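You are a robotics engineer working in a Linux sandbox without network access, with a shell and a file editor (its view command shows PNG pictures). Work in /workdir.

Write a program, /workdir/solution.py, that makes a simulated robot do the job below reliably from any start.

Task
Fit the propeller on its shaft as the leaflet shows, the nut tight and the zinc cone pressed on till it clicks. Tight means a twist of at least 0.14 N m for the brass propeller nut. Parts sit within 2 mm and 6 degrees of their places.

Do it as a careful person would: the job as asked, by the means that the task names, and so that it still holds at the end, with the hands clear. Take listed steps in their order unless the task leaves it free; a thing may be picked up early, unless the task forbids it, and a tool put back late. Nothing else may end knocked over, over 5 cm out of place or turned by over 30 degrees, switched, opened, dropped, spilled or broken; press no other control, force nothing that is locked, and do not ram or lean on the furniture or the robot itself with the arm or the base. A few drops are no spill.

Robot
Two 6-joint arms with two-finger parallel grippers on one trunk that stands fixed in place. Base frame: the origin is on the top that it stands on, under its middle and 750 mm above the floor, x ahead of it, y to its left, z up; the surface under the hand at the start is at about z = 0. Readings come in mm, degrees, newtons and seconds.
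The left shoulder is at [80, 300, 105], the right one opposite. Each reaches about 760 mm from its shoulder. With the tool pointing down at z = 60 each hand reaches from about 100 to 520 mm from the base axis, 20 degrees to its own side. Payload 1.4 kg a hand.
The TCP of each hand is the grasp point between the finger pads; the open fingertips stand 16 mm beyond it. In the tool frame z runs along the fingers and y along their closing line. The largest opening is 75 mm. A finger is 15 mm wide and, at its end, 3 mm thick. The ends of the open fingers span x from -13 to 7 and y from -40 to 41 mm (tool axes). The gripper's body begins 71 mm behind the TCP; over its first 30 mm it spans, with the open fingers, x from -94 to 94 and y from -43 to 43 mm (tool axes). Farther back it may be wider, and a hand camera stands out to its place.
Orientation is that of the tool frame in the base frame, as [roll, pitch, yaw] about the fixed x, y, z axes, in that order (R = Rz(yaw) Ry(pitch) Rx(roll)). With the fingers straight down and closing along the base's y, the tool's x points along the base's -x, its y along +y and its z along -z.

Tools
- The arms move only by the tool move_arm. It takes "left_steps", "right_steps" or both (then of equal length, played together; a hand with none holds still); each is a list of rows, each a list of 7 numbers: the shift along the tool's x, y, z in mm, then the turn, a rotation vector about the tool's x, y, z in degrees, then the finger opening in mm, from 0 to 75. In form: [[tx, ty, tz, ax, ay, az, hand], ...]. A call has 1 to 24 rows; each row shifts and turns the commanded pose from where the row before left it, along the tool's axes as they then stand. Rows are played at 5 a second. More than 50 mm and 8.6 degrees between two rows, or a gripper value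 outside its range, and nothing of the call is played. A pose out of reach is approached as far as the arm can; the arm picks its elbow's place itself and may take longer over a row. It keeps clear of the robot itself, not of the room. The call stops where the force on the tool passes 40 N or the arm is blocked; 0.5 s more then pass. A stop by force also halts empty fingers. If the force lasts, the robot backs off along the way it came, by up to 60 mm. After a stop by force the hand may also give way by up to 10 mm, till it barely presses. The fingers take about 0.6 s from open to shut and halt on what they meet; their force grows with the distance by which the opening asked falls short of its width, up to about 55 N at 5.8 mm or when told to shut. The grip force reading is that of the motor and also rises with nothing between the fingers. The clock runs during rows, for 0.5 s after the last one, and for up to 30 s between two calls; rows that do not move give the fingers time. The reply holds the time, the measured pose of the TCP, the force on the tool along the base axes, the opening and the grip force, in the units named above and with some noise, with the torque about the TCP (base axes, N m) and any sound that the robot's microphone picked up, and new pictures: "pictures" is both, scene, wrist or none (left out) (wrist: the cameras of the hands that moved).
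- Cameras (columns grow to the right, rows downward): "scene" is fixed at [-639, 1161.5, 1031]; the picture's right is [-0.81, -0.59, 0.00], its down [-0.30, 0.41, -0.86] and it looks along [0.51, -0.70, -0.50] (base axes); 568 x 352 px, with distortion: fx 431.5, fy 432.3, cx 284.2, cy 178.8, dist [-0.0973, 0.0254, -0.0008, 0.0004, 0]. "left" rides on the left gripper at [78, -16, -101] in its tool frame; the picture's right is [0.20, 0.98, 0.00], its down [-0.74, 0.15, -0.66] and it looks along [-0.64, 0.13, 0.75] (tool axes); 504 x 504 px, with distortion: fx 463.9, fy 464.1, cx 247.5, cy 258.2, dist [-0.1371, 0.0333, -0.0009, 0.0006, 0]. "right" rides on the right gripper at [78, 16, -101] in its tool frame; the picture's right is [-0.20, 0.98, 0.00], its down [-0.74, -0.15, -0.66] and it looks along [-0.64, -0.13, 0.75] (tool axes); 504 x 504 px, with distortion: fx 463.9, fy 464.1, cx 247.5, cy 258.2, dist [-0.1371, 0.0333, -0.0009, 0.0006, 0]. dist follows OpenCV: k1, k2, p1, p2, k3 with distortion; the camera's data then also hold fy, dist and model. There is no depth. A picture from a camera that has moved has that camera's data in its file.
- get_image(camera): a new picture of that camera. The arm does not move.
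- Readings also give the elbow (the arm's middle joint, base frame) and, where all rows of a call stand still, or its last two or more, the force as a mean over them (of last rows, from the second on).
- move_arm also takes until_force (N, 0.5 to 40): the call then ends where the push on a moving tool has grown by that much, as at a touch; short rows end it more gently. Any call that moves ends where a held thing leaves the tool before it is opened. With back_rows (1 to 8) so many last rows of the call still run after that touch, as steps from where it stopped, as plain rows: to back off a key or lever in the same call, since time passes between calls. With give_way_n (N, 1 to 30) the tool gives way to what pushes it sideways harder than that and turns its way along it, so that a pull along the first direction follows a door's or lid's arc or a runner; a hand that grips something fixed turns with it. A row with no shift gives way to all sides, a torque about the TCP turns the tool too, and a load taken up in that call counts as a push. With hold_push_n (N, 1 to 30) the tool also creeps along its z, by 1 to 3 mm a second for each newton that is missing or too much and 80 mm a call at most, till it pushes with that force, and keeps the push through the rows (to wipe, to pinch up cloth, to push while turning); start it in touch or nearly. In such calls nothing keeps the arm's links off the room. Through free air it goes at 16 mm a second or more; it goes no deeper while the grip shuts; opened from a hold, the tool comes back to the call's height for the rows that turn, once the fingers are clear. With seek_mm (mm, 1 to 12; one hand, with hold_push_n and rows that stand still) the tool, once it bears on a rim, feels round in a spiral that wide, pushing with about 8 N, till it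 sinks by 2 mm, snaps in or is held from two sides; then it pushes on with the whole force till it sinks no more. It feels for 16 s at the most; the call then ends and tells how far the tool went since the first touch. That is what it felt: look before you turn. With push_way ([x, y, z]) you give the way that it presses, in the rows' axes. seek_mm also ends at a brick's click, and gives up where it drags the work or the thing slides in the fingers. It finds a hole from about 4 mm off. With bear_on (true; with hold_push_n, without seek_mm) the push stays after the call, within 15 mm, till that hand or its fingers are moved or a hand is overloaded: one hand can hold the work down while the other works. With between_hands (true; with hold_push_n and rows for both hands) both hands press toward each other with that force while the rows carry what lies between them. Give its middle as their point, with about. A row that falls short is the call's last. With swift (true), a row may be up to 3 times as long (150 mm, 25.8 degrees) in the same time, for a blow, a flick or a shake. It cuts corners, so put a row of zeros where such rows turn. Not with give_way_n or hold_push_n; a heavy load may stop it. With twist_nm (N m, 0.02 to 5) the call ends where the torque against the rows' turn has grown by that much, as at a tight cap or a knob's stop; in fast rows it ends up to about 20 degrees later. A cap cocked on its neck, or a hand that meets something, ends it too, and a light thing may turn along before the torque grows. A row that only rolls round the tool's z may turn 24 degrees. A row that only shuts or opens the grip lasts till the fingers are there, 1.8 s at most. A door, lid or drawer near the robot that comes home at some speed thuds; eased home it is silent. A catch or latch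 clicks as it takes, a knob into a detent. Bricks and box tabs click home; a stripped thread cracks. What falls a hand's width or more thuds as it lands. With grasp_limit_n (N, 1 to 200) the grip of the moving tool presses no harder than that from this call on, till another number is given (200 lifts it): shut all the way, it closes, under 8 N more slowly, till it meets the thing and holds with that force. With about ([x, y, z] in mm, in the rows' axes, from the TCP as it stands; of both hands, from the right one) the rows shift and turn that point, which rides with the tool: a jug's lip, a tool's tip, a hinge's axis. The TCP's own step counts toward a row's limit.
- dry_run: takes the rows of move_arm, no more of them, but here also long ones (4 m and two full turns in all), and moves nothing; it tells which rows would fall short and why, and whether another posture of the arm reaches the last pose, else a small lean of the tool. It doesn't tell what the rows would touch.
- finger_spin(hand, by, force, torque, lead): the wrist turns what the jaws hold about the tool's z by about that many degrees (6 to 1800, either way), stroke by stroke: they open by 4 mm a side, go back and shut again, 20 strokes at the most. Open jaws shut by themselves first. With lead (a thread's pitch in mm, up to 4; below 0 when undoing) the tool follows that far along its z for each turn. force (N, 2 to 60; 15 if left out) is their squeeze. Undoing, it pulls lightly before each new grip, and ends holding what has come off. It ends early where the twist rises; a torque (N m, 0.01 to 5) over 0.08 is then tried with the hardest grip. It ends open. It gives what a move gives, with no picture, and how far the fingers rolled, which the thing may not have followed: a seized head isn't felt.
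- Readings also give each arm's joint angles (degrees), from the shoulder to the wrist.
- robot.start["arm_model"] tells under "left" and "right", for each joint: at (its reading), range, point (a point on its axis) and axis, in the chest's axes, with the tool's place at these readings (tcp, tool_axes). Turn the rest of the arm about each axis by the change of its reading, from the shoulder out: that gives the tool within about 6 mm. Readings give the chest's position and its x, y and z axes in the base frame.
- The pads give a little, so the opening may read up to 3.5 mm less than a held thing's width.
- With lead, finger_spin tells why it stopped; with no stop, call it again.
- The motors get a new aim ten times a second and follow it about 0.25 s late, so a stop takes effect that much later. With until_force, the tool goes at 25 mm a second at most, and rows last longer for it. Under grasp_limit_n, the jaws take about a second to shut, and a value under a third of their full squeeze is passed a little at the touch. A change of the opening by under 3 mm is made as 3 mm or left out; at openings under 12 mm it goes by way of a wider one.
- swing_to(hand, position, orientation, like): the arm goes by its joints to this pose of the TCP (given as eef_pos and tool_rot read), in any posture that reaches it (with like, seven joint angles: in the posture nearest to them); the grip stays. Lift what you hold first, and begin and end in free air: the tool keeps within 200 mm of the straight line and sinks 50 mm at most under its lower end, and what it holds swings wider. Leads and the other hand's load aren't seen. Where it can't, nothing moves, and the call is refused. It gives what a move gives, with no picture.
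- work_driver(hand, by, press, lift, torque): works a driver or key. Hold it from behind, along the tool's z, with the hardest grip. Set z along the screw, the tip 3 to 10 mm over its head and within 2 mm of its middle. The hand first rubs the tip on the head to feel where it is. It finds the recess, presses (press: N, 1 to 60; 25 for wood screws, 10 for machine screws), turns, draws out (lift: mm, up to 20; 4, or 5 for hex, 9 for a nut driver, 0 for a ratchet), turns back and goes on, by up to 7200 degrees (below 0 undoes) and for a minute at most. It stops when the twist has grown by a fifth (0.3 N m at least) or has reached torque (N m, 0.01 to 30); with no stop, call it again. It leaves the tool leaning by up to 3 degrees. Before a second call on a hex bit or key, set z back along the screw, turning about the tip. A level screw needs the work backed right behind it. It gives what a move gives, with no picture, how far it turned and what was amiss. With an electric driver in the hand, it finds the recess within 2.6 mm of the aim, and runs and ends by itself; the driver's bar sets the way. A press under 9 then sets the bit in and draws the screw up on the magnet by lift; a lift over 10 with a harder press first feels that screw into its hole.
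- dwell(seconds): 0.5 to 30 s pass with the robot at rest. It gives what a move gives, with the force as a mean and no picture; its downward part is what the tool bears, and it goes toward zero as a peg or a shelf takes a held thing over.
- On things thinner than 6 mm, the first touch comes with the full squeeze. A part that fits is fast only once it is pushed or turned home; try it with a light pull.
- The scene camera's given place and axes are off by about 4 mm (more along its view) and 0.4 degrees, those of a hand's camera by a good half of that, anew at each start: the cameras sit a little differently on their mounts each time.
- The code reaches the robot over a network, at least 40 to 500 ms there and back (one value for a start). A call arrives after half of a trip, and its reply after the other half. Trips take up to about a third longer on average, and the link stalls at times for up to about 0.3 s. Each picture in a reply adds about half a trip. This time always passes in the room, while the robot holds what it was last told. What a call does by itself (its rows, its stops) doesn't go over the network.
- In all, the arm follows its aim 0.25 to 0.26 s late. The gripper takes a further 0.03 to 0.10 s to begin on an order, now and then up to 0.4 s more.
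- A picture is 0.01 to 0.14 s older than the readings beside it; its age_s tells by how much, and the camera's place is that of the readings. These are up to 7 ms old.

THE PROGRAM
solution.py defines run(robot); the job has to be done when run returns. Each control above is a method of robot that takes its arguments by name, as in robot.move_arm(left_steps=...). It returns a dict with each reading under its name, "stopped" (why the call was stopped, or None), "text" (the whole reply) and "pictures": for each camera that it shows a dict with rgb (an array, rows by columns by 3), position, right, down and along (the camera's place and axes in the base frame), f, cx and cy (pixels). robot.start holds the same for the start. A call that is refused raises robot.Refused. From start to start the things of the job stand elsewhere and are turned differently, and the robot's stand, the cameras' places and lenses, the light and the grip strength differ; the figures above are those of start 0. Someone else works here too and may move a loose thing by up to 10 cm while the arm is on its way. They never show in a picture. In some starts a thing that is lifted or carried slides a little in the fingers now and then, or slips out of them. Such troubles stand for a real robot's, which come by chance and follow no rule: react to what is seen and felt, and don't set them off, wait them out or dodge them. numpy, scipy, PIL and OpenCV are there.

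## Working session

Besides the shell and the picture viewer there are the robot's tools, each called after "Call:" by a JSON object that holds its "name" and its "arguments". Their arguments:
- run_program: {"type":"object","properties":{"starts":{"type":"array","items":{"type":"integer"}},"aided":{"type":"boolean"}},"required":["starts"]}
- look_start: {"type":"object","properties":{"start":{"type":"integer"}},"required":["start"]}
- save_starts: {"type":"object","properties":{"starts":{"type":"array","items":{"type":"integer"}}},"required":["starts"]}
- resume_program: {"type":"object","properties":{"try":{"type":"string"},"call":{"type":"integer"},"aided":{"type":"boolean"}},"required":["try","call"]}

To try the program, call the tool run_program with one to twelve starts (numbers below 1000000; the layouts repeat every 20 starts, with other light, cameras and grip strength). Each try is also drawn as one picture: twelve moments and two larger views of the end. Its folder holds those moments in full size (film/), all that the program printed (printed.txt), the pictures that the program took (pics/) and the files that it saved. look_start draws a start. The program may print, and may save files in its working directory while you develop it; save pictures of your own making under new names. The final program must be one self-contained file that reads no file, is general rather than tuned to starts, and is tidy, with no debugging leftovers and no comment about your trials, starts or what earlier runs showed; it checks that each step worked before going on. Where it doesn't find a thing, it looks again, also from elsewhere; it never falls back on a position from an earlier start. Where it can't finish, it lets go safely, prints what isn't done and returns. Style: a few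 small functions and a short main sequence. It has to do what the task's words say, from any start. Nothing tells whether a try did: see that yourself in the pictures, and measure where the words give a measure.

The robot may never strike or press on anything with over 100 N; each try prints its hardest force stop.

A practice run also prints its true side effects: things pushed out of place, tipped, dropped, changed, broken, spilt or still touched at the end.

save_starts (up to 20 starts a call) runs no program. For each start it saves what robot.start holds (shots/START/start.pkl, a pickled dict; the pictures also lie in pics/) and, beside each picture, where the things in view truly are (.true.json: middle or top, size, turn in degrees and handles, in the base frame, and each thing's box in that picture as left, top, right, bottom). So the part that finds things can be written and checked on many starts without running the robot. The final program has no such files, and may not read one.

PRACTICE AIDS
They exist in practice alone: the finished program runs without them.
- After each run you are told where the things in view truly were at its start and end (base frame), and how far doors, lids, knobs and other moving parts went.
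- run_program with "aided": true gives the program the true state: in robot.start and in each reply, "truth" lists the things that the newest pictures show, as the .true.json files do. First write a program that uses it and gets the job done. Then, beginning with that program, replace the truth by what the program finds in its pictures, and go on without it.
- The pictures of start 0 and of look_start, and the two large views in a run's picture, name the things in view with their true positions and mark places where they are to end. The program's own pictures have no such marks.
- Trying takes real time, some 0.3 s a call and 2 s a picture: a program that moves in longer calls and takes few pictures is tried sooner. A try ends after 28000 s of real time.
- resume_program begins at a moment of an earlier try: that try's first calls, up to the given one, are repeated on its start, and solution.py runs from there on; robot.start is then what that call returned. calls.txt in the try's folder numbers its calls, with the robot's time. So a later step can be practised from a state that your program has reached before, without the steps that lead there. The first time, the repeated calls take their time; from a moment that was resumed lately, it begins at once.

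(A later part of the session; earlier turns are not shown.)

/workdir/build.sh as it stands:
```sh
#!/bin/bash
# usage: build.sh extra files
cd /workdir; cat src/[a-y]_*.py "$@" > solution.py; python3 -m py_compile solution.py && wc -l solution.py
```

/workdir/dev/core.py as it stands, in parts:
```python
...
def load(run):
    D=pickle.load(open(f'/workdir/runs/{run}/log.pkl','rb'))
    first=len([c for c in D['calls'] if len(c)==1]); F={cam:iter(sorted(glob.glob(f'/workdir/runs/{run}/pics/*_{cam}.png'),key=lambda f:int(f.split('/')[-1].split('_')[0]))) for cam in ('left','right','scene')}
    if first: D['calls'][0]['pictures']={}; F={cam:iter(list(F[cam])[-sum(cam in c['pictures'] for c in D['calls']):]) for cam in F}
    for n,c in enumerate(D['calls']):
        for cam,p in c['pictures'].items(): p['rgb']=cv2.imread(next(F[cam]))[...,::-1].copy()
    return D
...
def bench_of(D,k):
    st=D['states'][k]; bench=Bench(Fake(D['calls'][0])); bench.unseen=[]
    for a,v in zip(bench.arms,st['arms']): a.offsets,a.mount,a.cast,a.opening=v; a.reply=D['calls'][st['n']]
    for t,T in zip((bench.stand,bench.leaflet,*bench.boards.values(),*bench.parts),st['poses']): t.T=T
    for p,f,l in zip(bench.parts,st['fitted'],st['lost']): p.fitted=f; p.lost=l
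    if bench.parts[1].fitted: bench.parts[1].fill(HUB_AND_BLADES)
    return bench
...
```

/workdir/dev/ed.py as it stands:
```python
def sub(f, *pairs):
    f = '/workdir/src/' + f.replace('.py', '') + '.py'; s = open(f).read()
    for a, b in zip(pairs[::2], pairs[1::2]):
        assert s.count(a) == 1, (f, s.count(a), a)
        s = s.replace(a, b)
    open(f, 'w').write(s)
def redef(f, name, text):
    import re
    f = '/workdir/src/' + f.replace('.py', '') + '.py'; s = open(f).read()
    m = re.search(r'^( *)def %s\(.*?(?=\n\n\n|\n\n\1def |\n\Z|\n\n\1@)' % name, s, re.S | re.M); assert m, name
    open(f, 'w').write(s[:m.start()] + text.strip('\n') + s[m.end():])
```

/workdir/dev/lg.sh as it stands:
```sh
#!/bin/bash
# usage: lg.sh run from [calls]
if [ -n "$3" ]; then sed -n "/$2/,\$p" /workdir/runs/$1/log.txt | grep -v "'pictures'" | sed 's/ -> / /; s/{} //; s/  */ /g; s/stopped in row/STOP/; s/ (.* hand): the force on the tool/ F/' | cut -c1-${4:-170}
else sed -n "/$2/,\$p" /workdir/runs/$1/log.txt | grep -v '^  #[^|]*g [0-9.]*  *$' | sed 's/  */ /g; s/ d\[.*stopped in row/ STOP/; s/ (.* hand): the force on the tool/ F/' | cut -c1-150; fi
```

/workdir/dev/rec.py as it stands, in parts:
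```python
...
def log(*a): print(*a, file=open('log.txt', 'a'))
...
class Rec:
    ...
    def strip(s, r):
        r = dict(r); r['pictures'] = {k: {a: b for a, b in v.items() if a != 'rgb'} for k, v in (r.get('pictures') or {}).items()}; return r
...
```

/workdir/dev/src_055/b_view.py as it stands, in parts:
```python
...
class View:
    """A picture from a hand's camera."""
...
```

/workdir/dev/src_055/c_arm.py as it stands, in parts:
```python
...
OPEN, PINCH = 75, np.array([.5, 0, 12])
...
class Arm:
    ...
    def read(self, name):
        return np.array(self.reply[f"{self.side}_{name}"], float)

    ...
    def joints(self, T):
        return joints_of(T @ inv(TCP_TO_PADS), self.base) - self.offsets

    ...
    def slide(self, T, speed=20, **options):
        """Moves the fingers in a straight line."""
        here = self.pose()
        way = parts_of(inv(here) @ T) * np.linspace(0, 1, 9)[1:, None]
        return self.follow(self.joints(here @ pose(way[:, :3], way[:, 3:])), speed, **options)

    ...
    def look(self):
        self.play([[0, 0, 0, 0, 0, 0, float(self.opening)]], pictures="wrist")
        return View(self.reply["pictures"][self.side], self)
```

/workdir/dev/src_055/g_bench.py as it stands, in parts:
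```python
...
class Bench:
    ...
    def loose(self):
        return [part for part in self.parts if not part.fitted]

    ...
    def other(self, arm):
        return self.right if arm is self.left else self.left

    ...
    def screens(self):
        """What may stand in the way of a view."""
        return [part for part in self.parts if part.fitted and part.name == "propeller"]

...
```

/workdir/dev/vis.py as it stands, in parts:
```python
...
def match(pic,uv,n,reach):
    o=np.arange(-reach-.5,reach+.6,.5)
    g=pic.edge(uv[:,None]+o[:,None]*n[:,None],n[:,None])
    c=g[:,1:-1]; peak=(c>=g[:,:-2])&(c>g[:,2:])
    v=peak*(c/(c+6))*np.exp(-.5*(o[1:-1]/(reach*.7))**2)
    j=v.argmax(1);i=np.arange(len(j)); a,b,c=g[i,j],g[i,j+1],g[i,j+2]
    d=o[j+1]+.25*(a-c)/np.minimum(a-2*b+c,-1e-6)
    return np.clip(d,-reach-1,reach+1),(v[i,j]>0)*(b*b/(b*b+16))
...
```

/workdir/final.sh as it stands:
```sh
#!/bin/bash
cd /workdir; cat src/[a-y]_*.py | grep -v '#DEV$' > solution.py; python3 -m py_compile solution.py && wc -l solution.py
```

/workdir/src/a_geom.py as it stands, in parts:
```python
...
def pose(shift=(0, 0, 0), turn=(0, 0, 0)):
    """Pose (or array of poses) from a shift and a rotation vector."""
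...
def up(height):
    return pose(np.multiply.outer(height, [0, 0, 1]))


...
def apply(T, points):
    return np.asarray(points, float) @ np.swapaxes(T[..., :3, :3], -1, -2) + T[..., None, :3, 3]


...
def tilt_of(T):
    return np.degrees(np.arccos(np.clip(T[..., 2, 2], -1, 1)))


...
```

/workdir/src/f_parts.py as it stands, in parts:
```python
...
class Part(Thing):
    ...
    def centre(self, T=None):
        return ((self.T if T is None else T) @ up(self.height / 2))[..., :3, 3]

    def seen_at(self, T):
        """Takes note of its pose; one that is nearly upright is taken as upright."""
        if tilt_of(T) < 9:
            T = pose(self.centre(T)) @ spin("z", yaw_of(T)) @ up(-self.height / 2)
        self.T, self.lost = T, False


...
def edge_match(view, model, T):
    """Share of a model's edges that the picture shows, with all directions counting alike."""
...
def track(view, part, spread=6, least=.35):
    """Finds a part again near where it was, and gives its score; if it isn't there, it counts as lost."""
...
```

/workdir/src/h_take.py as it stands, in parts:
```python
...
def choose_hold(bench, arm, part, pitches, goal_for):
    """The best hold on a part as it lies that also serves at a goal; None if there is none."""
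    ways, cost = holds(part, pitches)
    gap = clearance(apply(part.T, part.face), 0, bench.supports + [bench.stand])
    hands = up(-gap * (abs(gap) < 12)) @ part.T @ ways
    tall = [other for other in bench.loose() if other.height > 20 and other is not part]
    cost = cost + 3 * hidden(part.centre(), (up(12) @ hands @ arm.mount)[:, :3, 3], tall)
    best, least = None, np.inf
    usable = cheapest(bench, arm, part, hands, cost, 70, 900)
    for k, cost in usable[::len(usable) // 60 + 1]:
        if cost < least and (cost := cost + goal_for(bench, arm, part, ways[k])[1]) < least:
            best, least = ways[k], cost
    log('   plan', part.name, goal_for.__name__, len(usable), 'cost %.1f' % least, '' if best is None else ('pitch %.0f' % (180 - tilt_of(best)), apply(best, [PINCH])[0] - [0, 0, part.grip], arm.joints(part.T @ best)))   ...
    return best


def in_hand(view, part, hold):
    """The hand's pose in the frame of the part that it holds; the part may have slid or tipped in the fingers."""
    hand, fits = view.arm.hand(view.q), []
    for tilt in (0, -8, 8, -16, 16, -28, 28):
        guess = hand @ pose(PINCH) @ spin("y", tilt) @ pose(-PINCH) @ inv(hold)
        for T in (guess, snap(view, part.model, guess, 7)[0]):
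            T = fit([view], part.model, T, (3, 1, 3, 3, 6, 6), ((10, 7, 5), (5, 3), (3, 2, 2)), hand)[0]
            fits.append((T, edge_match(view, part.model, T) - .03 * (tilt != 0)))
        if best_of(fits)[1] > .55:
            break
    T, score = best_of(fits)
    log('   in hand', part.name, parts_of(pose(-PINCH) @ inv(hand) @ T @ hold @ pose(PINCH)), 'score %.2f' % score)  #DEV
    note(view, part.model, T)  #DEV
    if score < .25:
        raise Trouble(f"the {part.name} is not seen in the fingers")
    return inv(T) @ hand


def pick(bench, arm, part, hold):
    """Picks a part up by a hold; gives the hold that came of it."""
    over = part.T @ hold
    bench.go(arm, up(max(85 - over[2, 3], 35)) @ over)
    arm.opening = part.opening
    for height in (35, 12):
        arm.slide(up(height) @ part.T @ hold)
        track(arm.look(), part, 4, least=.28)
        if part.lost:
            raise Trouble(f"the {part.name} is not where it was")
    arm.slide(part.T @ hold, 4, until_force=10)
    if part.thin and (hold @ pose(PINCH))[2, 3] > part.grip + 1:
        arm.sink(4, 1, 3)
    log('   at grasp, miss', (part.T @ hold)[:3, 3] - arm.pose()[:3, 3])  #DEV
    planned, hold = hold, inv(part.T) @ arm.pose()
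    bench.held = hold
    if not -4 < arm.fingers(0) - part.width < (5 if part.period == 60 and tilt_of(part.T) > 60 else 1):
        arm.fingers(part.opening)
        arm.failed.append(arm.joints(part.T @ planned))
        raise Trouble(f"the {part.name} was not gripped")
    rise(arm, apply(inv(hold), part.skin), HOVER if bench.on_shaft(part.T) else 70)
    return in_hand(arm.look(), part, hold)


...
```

View /workdir/pics/m.png

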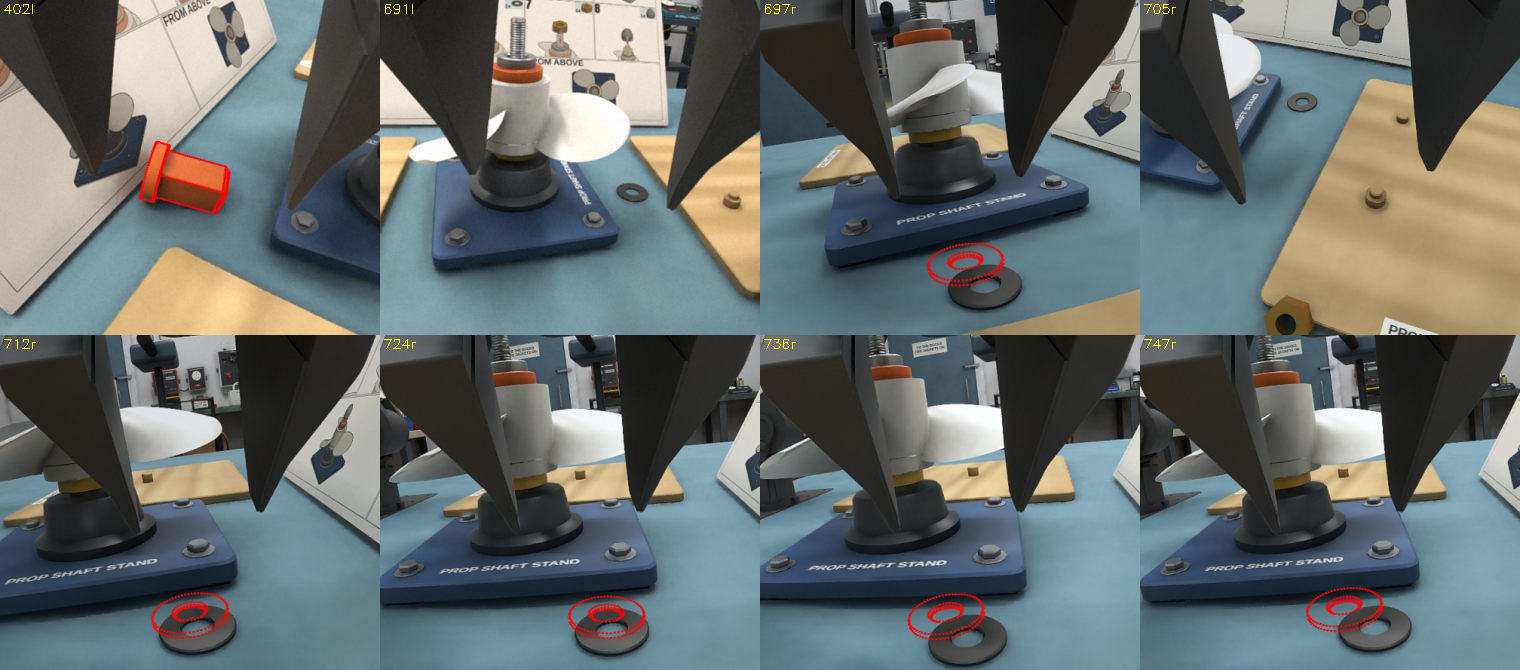

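```bash
cd /workdir && cat > dev/tr1.py <<'EOF'
exec(open('/workdir/dev/core.py').read())
D=load('059_start1'); bench=bench_of(D,4); part=bench.parts[4]; log=lambda *a:None
for n in (697,712,724,736,747):
    T0=[T for m,s,fn,name,T in D['poses'] if name==part.name and m<n and fn=='track'][-1]
    c=D['calls'][n]; arm=bench.right; arm.reply=c; v=View(c['pictures']['right'],arm)
    for spread in (4,6,8,10):
        part.seen_at(T0); s=track(v,part,spread,least=.28); print(n,spread,'%.2f'%s,part.centre(),end=' | ')
    print([t['centre'] for t in c['truth'] if 'lock' in t['name']])
EOF
python3 dev/tr1.py; grep -c "not where it was" runs/0[3-5]*/log.txt | grep -v ":0"
```

```text
697 4 0.05 [329.46  35.29  10.84] | 697 6 0.69 [336.52  32.04  -0.82] | 697 8 0.69 [336.52  32.07  -0.84] | 697 10 0.69 [336.53  32.09  -0.86] | [[326.0, 30.0, 1.0]]
712 4 0.07 [402.78  63.3    6.66] | 712 6 0.71 [399.25  55.38  -1.72] | 712 8 0.71 [399.25  55.36  -1.7 ] | 712 10 0.71 [399.26  55.35  -1.7 ] | [[388.0, 52.0, 1.0]]
724 4 0.08 [390.94  58.26  10.49] | 724 6 0.71 [400.05  55.06  -1.83] | 724 8 0.71 [400.04  55.09  -1.84] | 724 10 0.71 [400.04  55.11  -1.86] | [[388.0, 52.0, 1.0]]
736 4 0.08 [396.84  67.99   8.29] | 736 6 0.10 [396.84  67.99   8.29] | 736 8 0.72 [399.24  56.92  -1.89] | 736 10 0.72 [399.24  56.93  -1.89] | [[388.0, 52.0, 1.0]]
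747 4 0.08 [389.11  55.63  11.47] | 747 6 0.72 [398.88  55.99  -1.24] | 747 8 0.72 [398.87  56.07  -1.29] | 747 10 0.72 [398.86  56.1   -1.31] | [[388.0, 52.0, 1.0]]
runs/032_start1/log.txt:2
runs/032_start3/log.txt:1
runs/032_start5/log.txt:4
runs/044_start124/log.txt:1
runs/045_start125/log.txt:1
runs/048_start138/log.txt:1
runs/050_start141/log.txt:3
runs/059_start1/log.txt:5
runs/059_start17/log.txt:1
```

```bash
cd /workdir && dev/lg.sh 059_start7 "== lock" | sed '/== nut/,$d' | grep -v "cost inf" | cut -c1-170 | head -60; dev/lg.sh 059_start12 "== sleeve" | sed '/== spacer/,$d' | grep -v "cost inf\|track" | cut -c1-170 | head -70
```

```text
== lock washer
 track lock washer [ 269.5 -115.3 24.6] tilt 3 score 0.78
 track cone [194.1 -75.2 23. ] tilt 1 score 0.71
 plan lock washer seat_for 348 cost 1.4 ('pitch 30', array([0., 0., 0.]), array([ 42.7, -12.6, 137.9, 20.1, -1.2, -0.2]))
 track lock washer [ 270.6 -115.5 19.2] tilt 2 score 0.64
 track lock washer [ 270.1 -114.4 18.6] tilt 1 score 0.60
 at grasp, miss [ 0.2 -0.1 -0.6]
 in hand lock washer [-0.8 0. 0.4 0.6 0.3 -1.4] score 0.58
 #350 t733.2 r n6 d[-173.8 98.1 -4.3 -11.6 -1.8 -12.2] w42 {} -> [300.4, 65.7, 210.7] F [-1.7, -1.5, -2.3] M [0.04, 0.0, 0.0] w 42.1 g 0.1 heard: thud
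 DROP lock washer 3 [300.1 42.3 197.7]
!! TROUBLE test drop
 found lock washer [314.2 -19.2 7.7] tilt 2 score 0.65
 track lock washer [316.2 -25.4 1.8] tilt 1 score 0.75
 plan lock washer seat_for 4 cost 7.2 ('pitch 40', array([0., 0., 4.]), array([ 39.6, 10.2, 122.9, 13.2, -29.7, -40.6]))
 track lock washer [317.4 -27.6 -0.4] tilt 1 score 0.57
 track lock washer [317. -28.1 -0.5] tilt 0 score 0.48
 #368 t771.1 r n4 STOP 3 (right hand)': "the force on the tool changed by as much as was asked; the commanded pose now lies on the row's line, as far 
 at grasp, miss [ 1.1 -1.2 -1.2]
 in hand lock washer [-2.7 1.5 0.5 0.4 0.6 -1.6] score 0.43
 #372 t777.8 r n6 STOP 3 (right hand)': 'the held thing left the tool; the commanded pose is now the measured one'}
!! TROUBLE stopped in row 3 (right hand): the held thing left the tool; the commanded pose is now the measured one
 found lock washer [287.6 -0.2 5.9] tilt 31 score 0.64
 track lock washer [284.2 -2.5 4.5] tilt 31 score 0.65
 examine lock washer [283.6 -1.7 5.4] tilt 31 score 0.63 [(0.63, 31), (0.63, 31), (0.63, 31)] true [([290.0, 4.0, 9.0], 30)]
 rake right push [283.6 -1.7 5.4] [24.6 -0. 6.7] [-90. 0. 0.] pitch 37 [ 37. 9.4 129.7 3.9 -19.4 69.4]
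 track lock washer [276.5 -3.4 11.1] tilt 29 score 0.59
 track lock washer [204.6 2.1 19.7] tilt 28 score 0.03
 track cone [196.5 -74.6 25. ] tilt 1 score 0.68
 track cone [198.2 -75.3 24.6] tilt 3 score 0.75
 track cone [198.2 -76.2 25. ] tilt 2 score 0.73
 found lock washer [273.5 1. 10.9] tilt 3 score 0.60
 track lock washer [272.5 0.8 12.3] tilt 1 score 0.63
 track cone [196.8 -74. 24.3] tilt 2 score 0.75
 plan lock washer seat_for 3 cost 6.2 ('pitch 40', array([0., 0., 4.]), array([ 59.5, 2.3, 130.9, 3.3, 9.5, 13. ]))
 track lock washer [268.9 -9.8 7. ] tilt 5 score 0.38
 track lock washer [276. -8.7 1.4] tilt 0 score 0.58
 #411 t871.2 r n5 STOP 4 (right hand)': "the force on the tool changed by as much as was asked; the commanded pose now lies on the row's line, as far 
 #412 t872.8 r n5 STOP 4 (right hand)': "the force on the tool changed by as much as was asked; the commanded pose now lies on the row's line, as far 
 at grasp, miss [ 5. -0.7 -10. ]
!! TROUBLE the lock washer was not gripped
 found lock washer [428.4 259.8 9.2] tilt 27 score 0.41
 found lock washer [274.9 -9.8 8.6] tilt 3 score 0.71
 track lock washer [275. -9.2 6.6] tilt 2 score 0.73
 plan lock washer seat_for 6 cost 8.5 ('pitch 40', array([0., 0., 4.]), array([ 53.1, 1.2, 133.8, 0.7, -6.5, -6.5]))
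 track lock washer [276.3 -9.7 1.5] tilt 1 score 0.69
 track lock washer [276.2 -8.7 1.2] tilt 0 score 0.59
 #427 t896.0 r n5 STOP 2 (right hand)': "the force on the tool changed by as much as was asked; the commanded pose now lies on the row's line, as far 
 at grasp, miss [-0.8 0.6 -0.9]
!! TROUBLE the lock washer was not gripped
 track cone [196.4 -74.6 24.3] tilt 2 score 0.76
 found lock washer [287.4 6.2 8.8] tilt 4 score 0.42
 track lock washer [288.3 4.5 8.5] tilt 2 score 0.52
 track cone [196.7 -73.7 25.1] tilt 1 score 0.80
 examine lock washer [288.6 6. 9.2] tilt 4 score 0.50 [(0.5, 5), (0.5, 5), (0.5, 5)] true [([300.0, 8.0, 1.0], 0)]
 rake left draw [288.6 6. 9.2] [-1.1 -2.6 1. ] [ -0. -30. 0.] pitch 34 [-64.2 26.4 98.7 45.5 -32.6 -23.3]
 track lock washer [288.4 5.7 6.2] tilt 2 score 0.49
 #451 t951.3 l n17 STOP 10 (left hand)': "the force on the tool changed by as much as was asked; the commanded pose now lies on the row's line, as far
 track lock washer [286.3 -21.3 7.3] tilt 3 score 0.68
 plan lock washer seat_for 8 cost 9.8 ('pitch 40', array([0., 0., 4.]), array([ 46.7, 2.2, 131.9, 4.6, -18.2, -21.5]))
 track lock washer [287.8 -21.1 1.1] tilt 1 score 0.73
== sleeve
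 plan sleeve seat_for 415 cost 2.7 ('pitch 35', array([0., 0., 0.]), array([ 36.3, -0.2, 119.2, 36.1, 28.4, 52.4]))
 at grasp, miss [-0.9 0.4 0.1]
 in hand sleeve [-0.7 -0. -0.9 -0.8 0.1 -0.9] score 0.61
 DROP sleeve 3 [303.4 -31. 206.7]
!! TROUBLE test drop
 found sleeve [372.2 -22. 14.2] tilt 84 score 0.62
 examine sleeve [371.8 -23.2 16.3] tilt 83 score 0.70 [(0.7, 83), (0.69, 83), (0.69, 83)] true [([369.0, -8.0, 17.0], 83)]
 plan sleeve seat_for 6 cost 7.6 ('pitch 50', array([0., 0., 0.]), array([ -27.2, 17.7, 127.4, 4.1, 24.3, -109.6]))
 at grasp, miss [-0.7 -0.1 -0.5]
 in hand sleeve [-1.6 -0.3 3.5 -1.3 -1.2 0.3] score 0.44
 in hand sleeve [ 1.6 -0.1 -2.6 -1.2 1.7 -1.4] score 0.49
 aim sleeve [ -5.4 3.6 173.7] yaw -32 true [ -2. 0. 173.4] tilt 1 yaw -167.0
 in hand sleeve [ 2.7 0.1 -14.8 -5.9 6.7 -5. ] score 0.43
 aim sleeve [-15. 10.9 182.1] yaw -33 true [ 4. -3. 174.4] tilt 1 yaw -168.0
 over [0, 0] [ 0.3 0.2 91.7] true [ 15. -14. 157.4] tilt 7 yaw -176.0
 then [ 0.5 -0.1 -7.3] true [ 16. -14. 147.4] tilt 7 yaw -176.0
 #230 t480.0 l n24 STOP 16 (left hand)': "the force on the tool changed by as much as was asked; the commanded pose now lies on the row's line, as far
 height 53.0 of -0.3 true [ 18. -18. 119.5] tilt 8 yaw -176.0
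 #232 t486.2 l n21 STOP 4 (left hand)': "the force on the tool changed by as much as was asked; the commanded pose now lies on the row's line, as far 
 height 50.1 of -0.3 true [ 22. -23. 117.5] tilt 10 yaw -175.0
 #234 t492.4 l n21 STOP 5 (left hand)': "the force on the tool changed by as much as was asked; the commanded pose now lies on the row's line, as far 
 height 46.8 of -0.3 true [ 26. -29. 114.5] tilt 13 yaw -174.0
 height 8.2 of -0.3 true [ 28. -36. 76.5] tilt 15 yaw -174.0
 #238 t507.6 l n4 STOP 4 (left hand)': "the force on the tool changed by as much as was asked; the commanded pose now lies on the row's line, as far a
 height 6.6 of -0.3 true [ 33. -41. 75.5] tilt 18 yaw -172.0
 height 0.7 of -0.3 true [ 32. -42. 69.5] tilt 18 yaw -173.0
 shaft [ 0.7 0.2 -1.9] score 0.47
 on shaft sleeve [-0.3 -0.2 -2.7 4.1 2.1 3.9] score 0.00 true [ 10. -110. -5.6] tilt 71 yaw 84.0
 shaft [ 0.7 0.2 -1.9] score 0.47
 on shaft sleeve [-0.3 -0.2 -2.7 4.1 2.1 3.9] score 0.00 true [ 10. -110. -5.6] tilt 71 yaw 84.0
!! TROUBLE it is not down on its seat
 shaft [-0.3 -0.5 -1.8] score 0.47
 on shaft sleeve [-0.1 -0.2 -2.9 4.9 2.2 4.5] score 0.00 true [ 10. -110. -5.6] tilt 71 yaw 84.0
 shaft [-0.3 -0.5 -1.8] score 0.47
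 on shaft sleeve [-0.1 -0.2 -2.9 4.9 2.2 4.5] score 0.00 true [ 10. -110. -5.6] tilt 71 yaw 84.0
 found sleeve [180.8 -61.2 24.1] tilt 73 score 0.59
 examine sleeve [184.1 -60. 23.6] tilt 70 score 0.61 [(0.61, 70), (0.61, 70), (0.61, 70)] true [([182.0, -52.0, 21.0], 71)]
 plan sleeve rest_for 175 cost 3.5 ('pitch 35', array([0., 0., 0.]), array([ 61.3, -30.2, 151.5, 17.3, -0.3, 30.8]))
 at grasp, miss [-0.7 -0.1 1.4]
 in hand sleeve [-0.7 -0.7 0.2 -0.1 -0.3 0.3] score 0.73
 put down sleeve [ 275.7 -196. 35.5] tilt 0
 #290 t628.1 r n9 STOP 6 (right hand)': "the force on the tool changed by as much as was asked; the commanded pose now lies on the row's line, as far 
 plan sleeve seat_for 408 cost 2.6 ('pitch 40', array([0., 0., 0.]), array([ 22.8, -36.1, 147.4, 25.9, -8.8, -8.7]))
 at grasp, miss [-0.4 1.1 -0.3]
 in hand sleeve [-0.8 -1.5 -1.7 -0. 0.7 -0.4] score 0.45
 in hand sleeve [-0.5 -0.2 0.7 0.6 -0.1 0.3] score 0.51
 shaft [ 0.6 -1.7 -0.1] score 0.62
 aim sleeve [ 0.1 0.1 171.6] yaw 58 true [ 0. 1. 171.4] tilt 0 yaw -170.0
 in hand sleeve [ 0.1 -0. -0.2 0.1 -0.1 0.1] score 0.53
 shaft [ 0.3 -1.3 -0. ] score 0.61
 aim sleeve [ 1.3 -1. 174. ] yaw 58 true [ 2. 0. 173.4] tilt 0 yaw -169.0
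 over [0, 0] [-0.4 -1.8 91.5] true [ 1. -1. 161.4] tilt 0 yaw -169.0
 then [-1.2 -1.4 -9.1] true [ 1. -1. 150.4] tilt 0 yaw -169.0
 #316 t676.1 r n9 STOP 7 (right hand)': "the force on the tool changed by as much as was asked; the commanded pose now lies on the row's line, as far 
 height 8.2 of -0.1 true [ 0. 0. 78.5] tilt 0 yaw -169.0
 #318 t681.8 r n2 STOP 2 (right hand)': "the force on the tool changed by as much as was asked; the commanded pose now lies on the row's line, as far 
 height 3.1 of -0.1 true [ 1. 0. 73.5] tilt 0 yaw -169.0
 shaft [ 1.4 0.9 -1.4] score 0.42
 on shaft sleeve [ -0.4 -0.2 1.1 1.2 -0.2 -11.3] score 0.66 true [ 0. 1. 71.5] tilt 0 yaw -171.0
 blades score 0.76 yaw -173.7 [ 1.5 0.1 -0.4] wrong 0.11 true [ 5. 10. 59.] tilt 0 yaw 99.0 101.0
```

```bash
cd /workdir && grep -n "in hand sleeve" -B1 runs/059_start12/log.txt | grep "#" | cut -c1-20; N=$(grep "in hand sleeve" -B1 runs/059_start12/log.txt | grep "#" | awk '{print substr($1,2)}' | head -8 | tr '\n' ',' | sed 's/,$//'); python3 dev/see.py 059_start12 $N 380
```

```text
308-  #200 t419.7 r 
338-  #218 t455.5 l 
343-  #222 t464.2 l 
347-  #224 t466.6 l 
445-  #287 t618.9 r 
470-  #303 t649.8 r 
474-  #306 t654.7 r 
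479-  #308 t657.2 r 
```

View /workdir/pics/m.png

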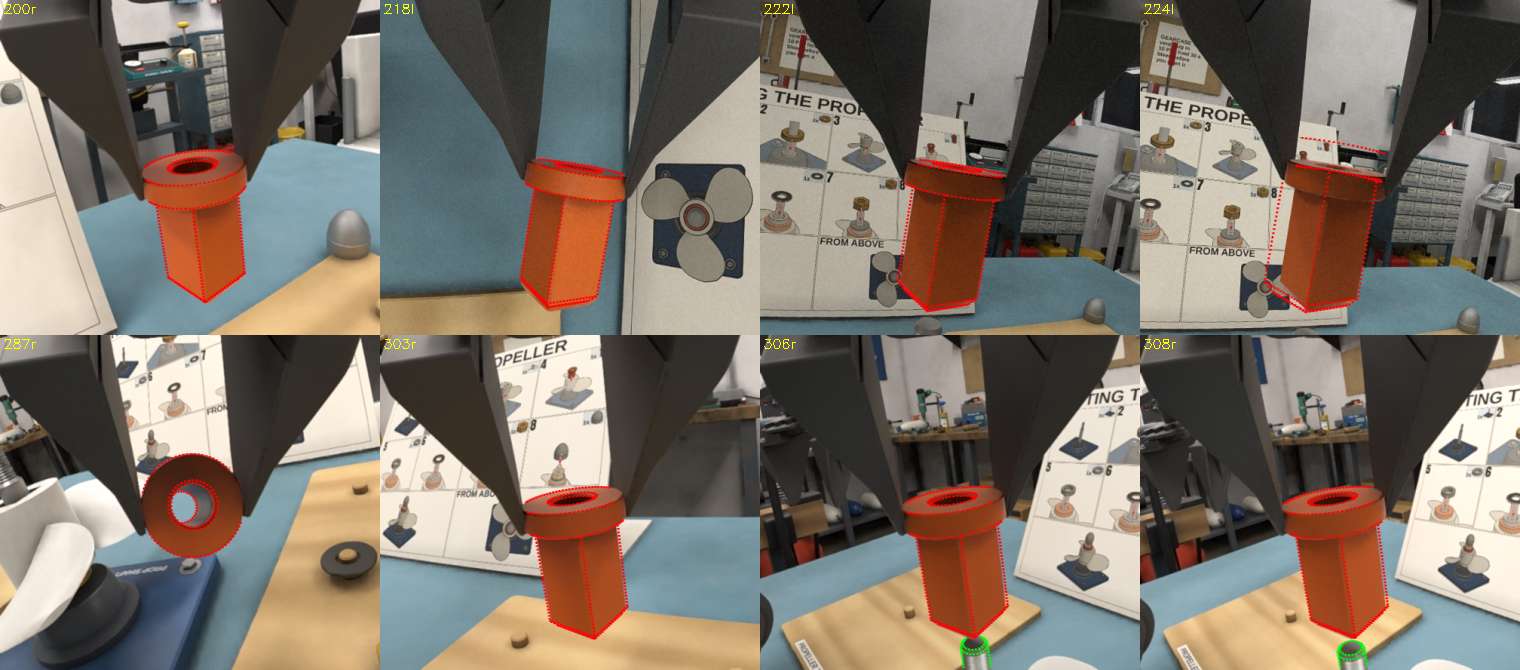

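```bash
cd /workdir && python3 - <<'EOF'
import re,glob,numpy as np
n=0
for f in sorted(glob.glob('runs/0[3-5]*/log.txt')):
    L=[l for l in open(f) if not l.startswith('  #')]
    for i,l in enumerate(L):
        m=re.match(r'   in hand (.*) \[(.*)\] score (.*)',l)
        if m:
            n+=1; v=np.array(m[2].split(),float)
            if np.linalg.norm(v[:3])>5.5:
                nxt=[x for x in L[i+1:i+3] if 'aim' in x]
                print(f[5:17],m[1],v,m[3],'|',re.sub(' +',' ',nxt[0].strip())[:100] if nxt else '')
print(n)
EOF
```

```text
059_start12/ sleeve [  2.7   0.1 -14.8  -5.9   6.7  -5. ] 0.43 | aim sleeve [-15. 10.9 182.1] yaw -33 true [ 4. -3. 174.4] tilt 1 yaw -168.0
729
```

```bash
cd /workdir && cat > /tmp/e3.py <<'EOF'
exec(open('/workdir/dev/ed.py').read())
sub('h_take','''            fits.append((T, edge_match(view, part.model, T) - .03 * (tilt != 0)))''',
'''            slid = norm(apply(T @ hold, [PINCH]) - apply(hand, [PINCH]))
            fits.append((T, edge_match(view, part.model, T) - .03 * (tilt != 0) - slid / 150))''',
'''    for height in (35, 12):
        arm.slide(up(height) @ part.T @ hold)
        track(arm.look(), part, 4, least=.28)
        if part.lost:
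''','''    for height, spread in (35, 9), (12, 4):
        arm.slide(up(height) @ part.T @ hold)
        track(arm.look(), part, spread, least=.28)
        if part.lost:
            arm.failed.append(arm.joints(over))
''',
'''    track(arm.look(), part, 4, least=.28)
    arm.slide(up(9)''','''    track(arm.look(), part, 9, least=.28)
    arm.slide(up(9)''',
'''    tall = [other for other in bench.loose() if other.height > 20 and other is not part]''',
'''    tall = [other for other in bench.loose() if other.height > 20 and other is not part] + bench.screens()''')
EOF
python3 /tmp/e3.py
cat > dev/ih1.py <<'EOF'
exec(open('/workdir/dev/core.py').read())
D=load('059_start12'); bench=bench_of(D,2); part=bench.parts[2]; arm=bench.left
T0=[T for m,s,fn,name,T in D['poses'] if m==218][-1]; arm.reply=D['calls'][218]; hold=inv(T0)@arm.pose()
for n in (222,224):
    c=D['calls'][n]; arm.reply=c; hold=in_hand(View(c['pictures']['left'],arm),part,hold)
EOF
python3 dev/ih1.py
cat > dev/tr2.py <<'EOF'
# first look of each pick: spread 9 against what the run found
exec(open('/workdir/dev/core.py').read())
log=lambda *a:None; bad=0; tot=0
for run in sorted(sum([glob.glob(f'/workdir/runs/{p}_*') for p in ('044','045','048','059')],[])):
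    run=run.split('/')[-1]; D=load(run); L=open(f'/workdir/runs/{run}/log.txt').read().split('\n'); want=False
    bench=bench_of(D,0); P={p.name:p for p in bench.parts}
    for l in L:
        if l.startswith('   plan') and 'pitch' in l: want=True; name=l[8:].split(' seat_for')[0].split(' rest_for')[0]
        if want and l.startswith('  #') and 'pictures' in l:
            want=False; n=int(l.split()[0][1:]); c=D['calls'][n]; side=[s for s in c['pictures']][0]; arm=getattr(bench,side); arm.reply=c; part=P[name]
            prev=[T for m,s,fn,nm,T in D['poses'] if nm==name and m<n and fn in('track','examine')]
            if not prev: continue
            v=View(c['pictures'][side],arm); r=[]
            for sp in (4,9): part.seen_at(prev[-1]); r.append((track(v,part,sp,least=.28),part.centre(),tilt_of(part.T)))
            tot+=1
            if norm(r[0][1]-r[1][1])>1.5: print(run,n,name,[('%.2f'%s,c,round(t)) for s,c,t in r])
print(tot)
EOF
time python3 dev/tr2.py
```

```text
   in hand sleeve [ 1.56 -0.09 -2.57 -1.22  1.69 -1.35] score 0.47
   in hand sleeve [-0.13 -0.49  0.26  1.85  0.17  1.34] score 0.42
044_start123 47 thrust washer [('0.64', array([ 222.74, -141.56,   13.31]), 0), ('0.58', array([ 221.63, -142.81,   14.05]), 0)]
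044_start123 154 sleeve [('0.44', array([ 272.78, -318.77,   29.54]), 79), ('0.38', array([ 272.81, -319.49,   26.51]), 81)]
048_start135 179 spacer [('0.48', array([ 358.75, -246.98,    8.26]), 0), ('0.49', array([ 357.51, -247.05,    9.21]), 0)]
048_start138 171 spacer [('0.48', array([ 348.49, -160.31,   10.83]), 0), ('0.53', array([ 350.69, -159.4 ,    9.4 ]), 0)]
059_start1 697 lock washer [('0.05', array([329.46,  35.29,  10.84]), 0), ('0.69', array([336.53,  32.08,  -0.85]), 0)]
059_start1 712 lock washer [('0.07', array([402.78,  63.3 ,   6.66]), 0), ('0.71', array([399.26,  55.36,  -1.7 ]), 0)]
059_start1 724 lock washer [('0.08', array([390.94,  58.26,  10.49]), 0), ('0.71', array([400.04,  55.1 ,  -1.85]), 0)]
059_start1 736 lock washer [('0.08', array([396.84,  67.99,   8.29]), 0), ('0.72', array([399.25,  56.91,  -1.88]), 0)]
059_start1 747 lock washer [('0.08', array([389.11,  55.63,  11.47]), 0), ('0.72', array([398.87,  56.04,  -1.27]), 0)]
059_start12 55 thrust washer [('0.57', array([372.79, -96.94,  10.44]), 0), ('0.56', array([374.34, -97.05,   9.52]), 0)]
059_start17 675 cone [('0.40', array([ 346.7 , -177.79,   13.79]), 0), ('0.33', array([ 342.55, -179.7 ,   16.3 ]), 0)]
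059_start7 240 sleeve [('0.48', array([ 314.71, -193.88,   24.49]), 87), ('0.57', array([ 314.36, -194.92,   27.05]), 85)]
059_start7 408 lock washer [('0.38', array([268.94,  -9.78,   6.96]), 0), ('0.71', array([274.31,  -7.71,   2.04]), 0)]
187
real	0m57.247s
user	0m56.074s
sys	0m0.643s
```

```bash
cd /workdir && ./final.sh && awk 'length>120' solution.py; grep -n "#" solution.py | grep -v "# -----"; grep -n "log(\|note(\|truth\|TRUE\|open(" solution.py; cp solution.py dev/final_060.py
```

```text
1649 solution.py
207:# Sections of a finger in the tool frame: z, least x, greatest x, inner and outer y beyond half the opening.
212:# Colours as log(red / green) and log(blue / green).
1029:# Stages of a low approach: height, and distance back along the fingers.
212:# Colours as log(red / green) and log(blue / green).
219:    logs = np.log(cv2.GaussianBlur(rgb, (0, 0), 1).astype(np.float32) + 6)
652:    cost = np.abs(yaws - yaw) / 30 + np.abs(pitches - pitch) / 12 + 6 * np.abs(np.log(scale)) + 2 * (sight > 0)
```

Call:
{"name": "run_program", "arguments": {"starts": [150,151,152,153,154]}}

```text
start 150: the program ran to its end; ended at 873 s after 535 calls; force stops 0; side effects: none; picture: runs/060_start150/film.png
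truly, at the start (base frame, mm): propeller shaft stand middle [211.0, -61.0, 80.0], turned 7.0 degrees; brass thrust washer middle [336.0, -188.0, 14.0], turned -177.0 degrees; white propeller middle [319.0, 216.0, 37.0], turned -90.0 degrees; orange drive sleeve middle [467.0, -229.0, 25.0], turned 162.0 degrees; steel spacer middle [399.0, -388.0, 13.0], turned 25.0 degrees; dark lock washer middle [285.0, -205.0, 18.0], turned -90.0 degrees; brass propeller nut middle [429.0, -315.0, 15.0], turned 130.0 degrees; zinc nose cone middle [214.0, -221.0, 25.0], turned 93.0 degrees; hardware board middle [315.0, -275.0, 11.0], turned -90.0 degrees; propeller board middle [315.0, 225.0, 11.0], turned -90.0 degrees; propeller leaflet middle [585.0, -25.0, 133.0], turned -90.0 degrees; used spark plug middle [260.0, -695.0, 45.0], turned -180.0 degrees; used spark plug middle [224.0, -695.0, 45.0], turned -180.0 degrees
truly, at the end (base frame, mm): propeller shaft stand middle [211.0, -61.0, 80.0], turned 7.0 degrees; white propeller middle [220.0, -67.0, 87.0], turned 3.0 degrees; orange drive sleeve middle [211.0, -62.0, 97.0], turned -177.0 degrees; steel spacer middle [212.0, -61.0, 128.0], turned 94.0 degrees; dark lock washer middle [211.0, -61.0, 133.0], turned -62.0 degrees; brass propeller nut middle [211.0, -61.0, 140.0], turned -71.0 degrees; zinc nose cone middle [211.0, -61.0, 164.0], turned 74.0 degrees; hardware board middle [315.0, -275.0, 11.0], turned -90.0 degrees; propeller board middle [315.0, 225.0, 11.0], turned -90.0 degrees; used spark plug middle [224.0, -695.0, 45.0], turned -180.0 degrees; used spark plug middle [260.0, -695.0, 45.0], turned -180.0 degrees; spark plug block middle [224.0, -695.0, 15.0], turned -180.0 degrees
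truly, parts that move: plug tester hood turns from 0 (shut) to 100 (open) degrees: -0 at the start, -0 to -0 on the way, -0 at the end

start 151: the program ran to its end; ended at 790 s after 432 calls; force stops 0; side effects: none; picture: runs/060_start151/film.png
truly, at the start (base frame, mm): propeller shaft stand middle [294.0, 51.0, 80.0], turned -8.0 degrees; brass thrust washer middle [412.0, -94.0, 12.0], turned 80.0 degrees; white propeller middle [318.0, 273.0, 37.0], turned -89.0 degrees; orange drive sleeve middle [346.0, -271.0, 36.0], turned 113.0 degrees; steel spacer middle [428.0, -162.0, 13.0], turned -29.0 degrees; dark lock washer middle [289.0, -149.0, 18.0], turned -89.0 degrees; brass propeller nut middle [424.0, -316.0, 15.0], turned 53.0 degrees; zinc nose cone middle [416.0, -256.0, 25.0], turned -99.0 degrees; propeller board middle [314.0, 281.0, 11.0], turned -89.0 degrees; hardware board middle [319.0, -219.0, 11.0], turned -89.0 degrees; propeller leaflet middle [579.0, -67.0, 133.0], turned -92.0 degrees; used spark plug middle [260.0, -645.0, 45.0], turned -180.0 degrees; used spark plug middle [224.0, -645.0, 45.0], turned -180.0 degrees; spark plug block middle [224.0, -645.0, 15.0], turned -180.0 degrees
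truly, at the end (base frame, mm): propeller shaft stand middle [294.0, 51.0, 80.0], turned -8.0 degrees; white propeller middle [302.0, 43.0, 87.0], turned -11.0 degrees; orange drive sleeve middle [294.0, 51.0, 97.0], turned 169.0 degrees; steel spacer middle [295.0, 51.0, 128.0], turned 13.0 degrees; dark lock washer middle [294.0, 51.0, 133.0], turned -75.0 degrees; brass propeller nut middle [294.0, 51.0, 140.0], turned -138.0 degrees; zinc nose cone middle [294.0, 51.0, 164.0], turned -54.0 degrees; propeller board middle [314.0, 282.0, 11.0], turned -89.0 degrees; hardware board middle [319.0, -218.0, 11.0], turned -89.0 degrees; used spark plug middle [260.0, -645.0, 45.0], turned -180.0 degrees; spark plug block middle [224.0, -645.0, 15.0], turned -180.0 degrees
truly, parts that move: plug tester hood turns from 0 (shut) to 100 (open) degrees: -0 at the start, -0 to -0 on the way, -0 at the end

start 152: the program ran to its end; ended at 1082 s after 601 calls; force stops 0; side effects: none; picture: runs/060_start152/film.png
truly, at the start (base frame, mm): propeller shaft stand middle [172.0, 58.0, 80.0], turned 101.0 degrees; brass thrust washer middle [377.0, -83.0, 14.0], turned -147.0 degrees; white propeller middle [340.0, 273.0, 37.0], turned -180.0 degrees; orange drive sleeve middle [365.0, -146.0, 36.0], turned -171.0 degrees; steel spacer middle [284.0, -299.0, 11.0], turned -36.0 degrees; dark lock washer middle [235.0, -105.0, 18.0], turned -90.0 degrees; brass propeller nut middle [169.0, -137.0, 15.0], turned -100.0 degrees; zinc nose cone middle [390.0, -288.0, 25.0], turned 90.0 degrees; propeller board middle [265.0, 325.0, 11.0], turned -90.0 degrees; hardware board middle [265.0, -175.0, 11.0], turned -90.0 degrees; propeller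 leaflet middle [535.0, 89.0, 133.0], turned -90.0 degrees; spark plug tester middle [395.0, -700.0, 68.0], turned -90.0 degrees
truly, at the end (base frame, mm): propeller shaft stand middle [172.0, 58.0, 80.0], turned 101.0 degrees; white propeller middle [177.0, 67.0, 87.0], turned 103.0 degrees; orange drive sleeve middle [173.0, 58.0, 98.0], turned -77.0 degrees; steel spacer middle [172.0, 58.0, 128.0], turned 87.0 degrees; dark lock washer middle [172.0, 58.0, 133.0], turned -68.0 degrees; brass propeller nut middle [172.0, 58.0, 141.0], turned -92.0 degrees; zinc nose cone middle [172.0, 58.0, 164.0], turned 175.0 degrees; propeller board middle [265.0, 325.0, 11.0], turned -90.0 degrees; hardware board middle [265.0, -175.0, 11.0], turned -90.0 degrees; plug tester hood middle [418.0, -700.0, 127.0], turned to -0.0 degrees (shut 0.0, open 100.0); spark plug tester middle [395.0, -700.0, 68.0], turned -90.0 degrees; propeller leaflet middle [535.0, 89.0, 133.0], turned -90.0 degrees
truly, parts that move: plug tester hood turns from 0 (shut) to 100 (open) degrees: -0 at the start, -0 to -0 on the way, -0 at the end; spark plug tester test key slides from 0 (shut) to 2 (open) mm: -0 at the start, -0 to -0 on the way, -0 at the end
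lock washer: the lock washer was not found
cone: stopped in row 4 (right hand): the held thing left the tool; the commanded pose is now the measured one

start 153: the program ran to its end; ended at 736 s after 414 calls; force stops 0; side effects: none; picture: runs/060_start153/film.png
truly, at the start (base frame, mm): propeller shaft stand middle [256.0, 79.0, 80.0], turned 27.0 degrees; white propeller middle [319.0, 316.0, 37.0], turned -90.0 degrees; orange drive sleeve middle [434.0, -20.0, 16.0], turned 95.0 degrees; steel spacer middle [424.0, -294.0, 13.0], turned 107.0 degrees; dark lock washer middle [285.0, -105.0, 18.0], turned -90.0 degrees; brass propeller nut middle [176.0, -125.0, 11.0], turned -137.0 degrees; zinc nose cone middle [299.0, -306.0, 21.0], turned -170.0 degrees; propeller board middle [315.0, 325.0, 11.0], turned -90.0 degrees; hardware board middle [315.0, -175.0, 11.0], turned -90.0 degrees; propeller leaflet middle [583.0, 107.0, 133.0], turned -89.0 degrees; used spark plug middle [260.0, -595.0, 45.0], turned -180.0 degrees; used spark plug middle [224.0, -595.0, 45.0], turned -180.0 degrees; spark plug block middle [224.0, -595.0, 15.0], turned -180.0 degrees; plug tester hood middle [468.0, -700.0, 127.0], turned to -0.0 degrees (shut 0.0, open 100.0); spark plug tester middle [445.0, -700.0, 68.0], turned -90.0 degrees; spark plug tester test key middle [384.0, -722.0, 50.0], slid to -0.0 (shut 0.0, open 2.0)
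truly, at the end (base frame, mm): propeller shaft stand middle [256.0, 79.0, 80.0], turned 27.0 degrees; white propeller middle [267.0, 77.0, 87.0], turned 26.0 degrees; orange drive sleeve middle [256.0, 79.0, 97.0], turned 26.0 degrees; steel spacer middle [257.0, 79.0, 128.0], turned 168.0 degrees; dark lock washer middle [257.0, 78.0, 133.0], turned -75.0 degrees; brass propeller nut middle [256.0, 79.0, 140.0], turned -134.0 degrees; zinc nose cone middle [256.0, 79.0, 164.0], turned -50.0 degrees; propeller board middle [315.0, 325.0, 11.0], turned -90.0 degrees; hardware board middle [316.0, -176.0, 11.0], turned -90.0 degrees; used spark plug middle [224.0, -595.0, 45.0], turned -180.0 degrees; used spark plug middle [260.0, -595.0, 45.0], turned -180.0 degrees; spark plug block middle [224.0, -595.0, 15.0], turned -180.0 degrees; spark plug tester test key middle [384.0, -722.0, 50.0], slid to -0.0 (shut 0.0, open 2.0); plug tester hood middle [468.0, -700.0, 127.0], turned to -0.0 degrees (shut 0.0, open 100.0); spark plug tester middle [445.0, -700.0, 68.0], turned -90.0 degrees
truly, parts that move: plug tester hood turns from 0 (shut) to 100 (open) degrees: -0 at the start, -0 to -0 on the way, -0 at the end; spark plug tester test key slides from 0 (shut) to 2 (open) mm: -0 at the start, -0 to -0 on the way, -0 at the end

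start 154: the program ran to its end; ended at 1019 s after 572 calls; force stops 0; side effects: none; picture: runs/060_start154/film.png
truly, at the start (base frame, mm): propeller shaft stand middle [300.0, -37.0, 80.0], turned -83.0 degrees; brass thrust washer middle [349.0, -188.0, 14.0], turned 5.0 degrees; white propeller middle [319.0, 216.0, 37.0], turned -90.0 degrees; orange drive sleeve middle [503.0, -396.0, 16.0], turned 159.0 degrees; steel spacer middle [442.0, -155.0, 10.0], turned -52.0 degrees; dark lock washer middle [285.0, -205.0, 18.0], turned -90.0 degrees; brass propeller nut middle [451.0, -290.0, 12.0], turned 147.0 degrees; zinc nose cone middle [301.0, -391.0, 25.0], turned 149.0 degrees; hardware board middle [315.0, -275.0, 11.0], turned -90.0 degrees; propeller board middle [315.0, 225.0, 11.0], turned -90.0 degrees; propeller leaflet middle [589.0, -28.0, 133.0], turned -90.0 degrees
truly, at the end (base frame, mm): propeller shaft stand middle [300.0, -37.0, 80.0], turned -83.0 degrees; white propeller middle [295.0, -46.0, 87.0], turned -86.0 degrees; orange drive sleeve middle [300.0, -37.0, 97.0], turned -176.0 degrees; dark lock washer middle [301.0, -36.0, 133.0], turned -72.0 degrees; brass propeller nut middle [300.0, -37.0, 140.0], turned -123.0 degrees; zinc nose cone middle [300.0, -37.0, 164.0], turned -149.0 degrees; hardware board middle [315.0, -275.0, 11.0], turned -90.0 degrees; propeller board middle [314.0, 225.0, 11.0], turned -90.0 degrees
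truly, parts that move: spark plug tester test key slides from 0 (shut) to 2 (open) mm: -0 at the start, -0 to -0 on the way, -0 at the end; plug tester hood turns from 0 (shut) to 100 (open) degrees: -0 at the start, -0 to -0 on the way, -0 at the end
propeller: the blades are not seen
propeller: the blades are not seen
propeller: the blades are not seen
sleeve: stopped in row 6 (right hand): the held thing left the tool; the commanded pose is now the measured one
nut: stopped in row 5 (right hand): the held thing left the tool; the commanded pose is now the measured one
nut: stopped in row 6 (right hand): the held thing left the tool; the commanded pose is now the measured one
```

```bash
cd /workdir && ./build.sh dev/rec.py
```

```text
1737 solution.py
```

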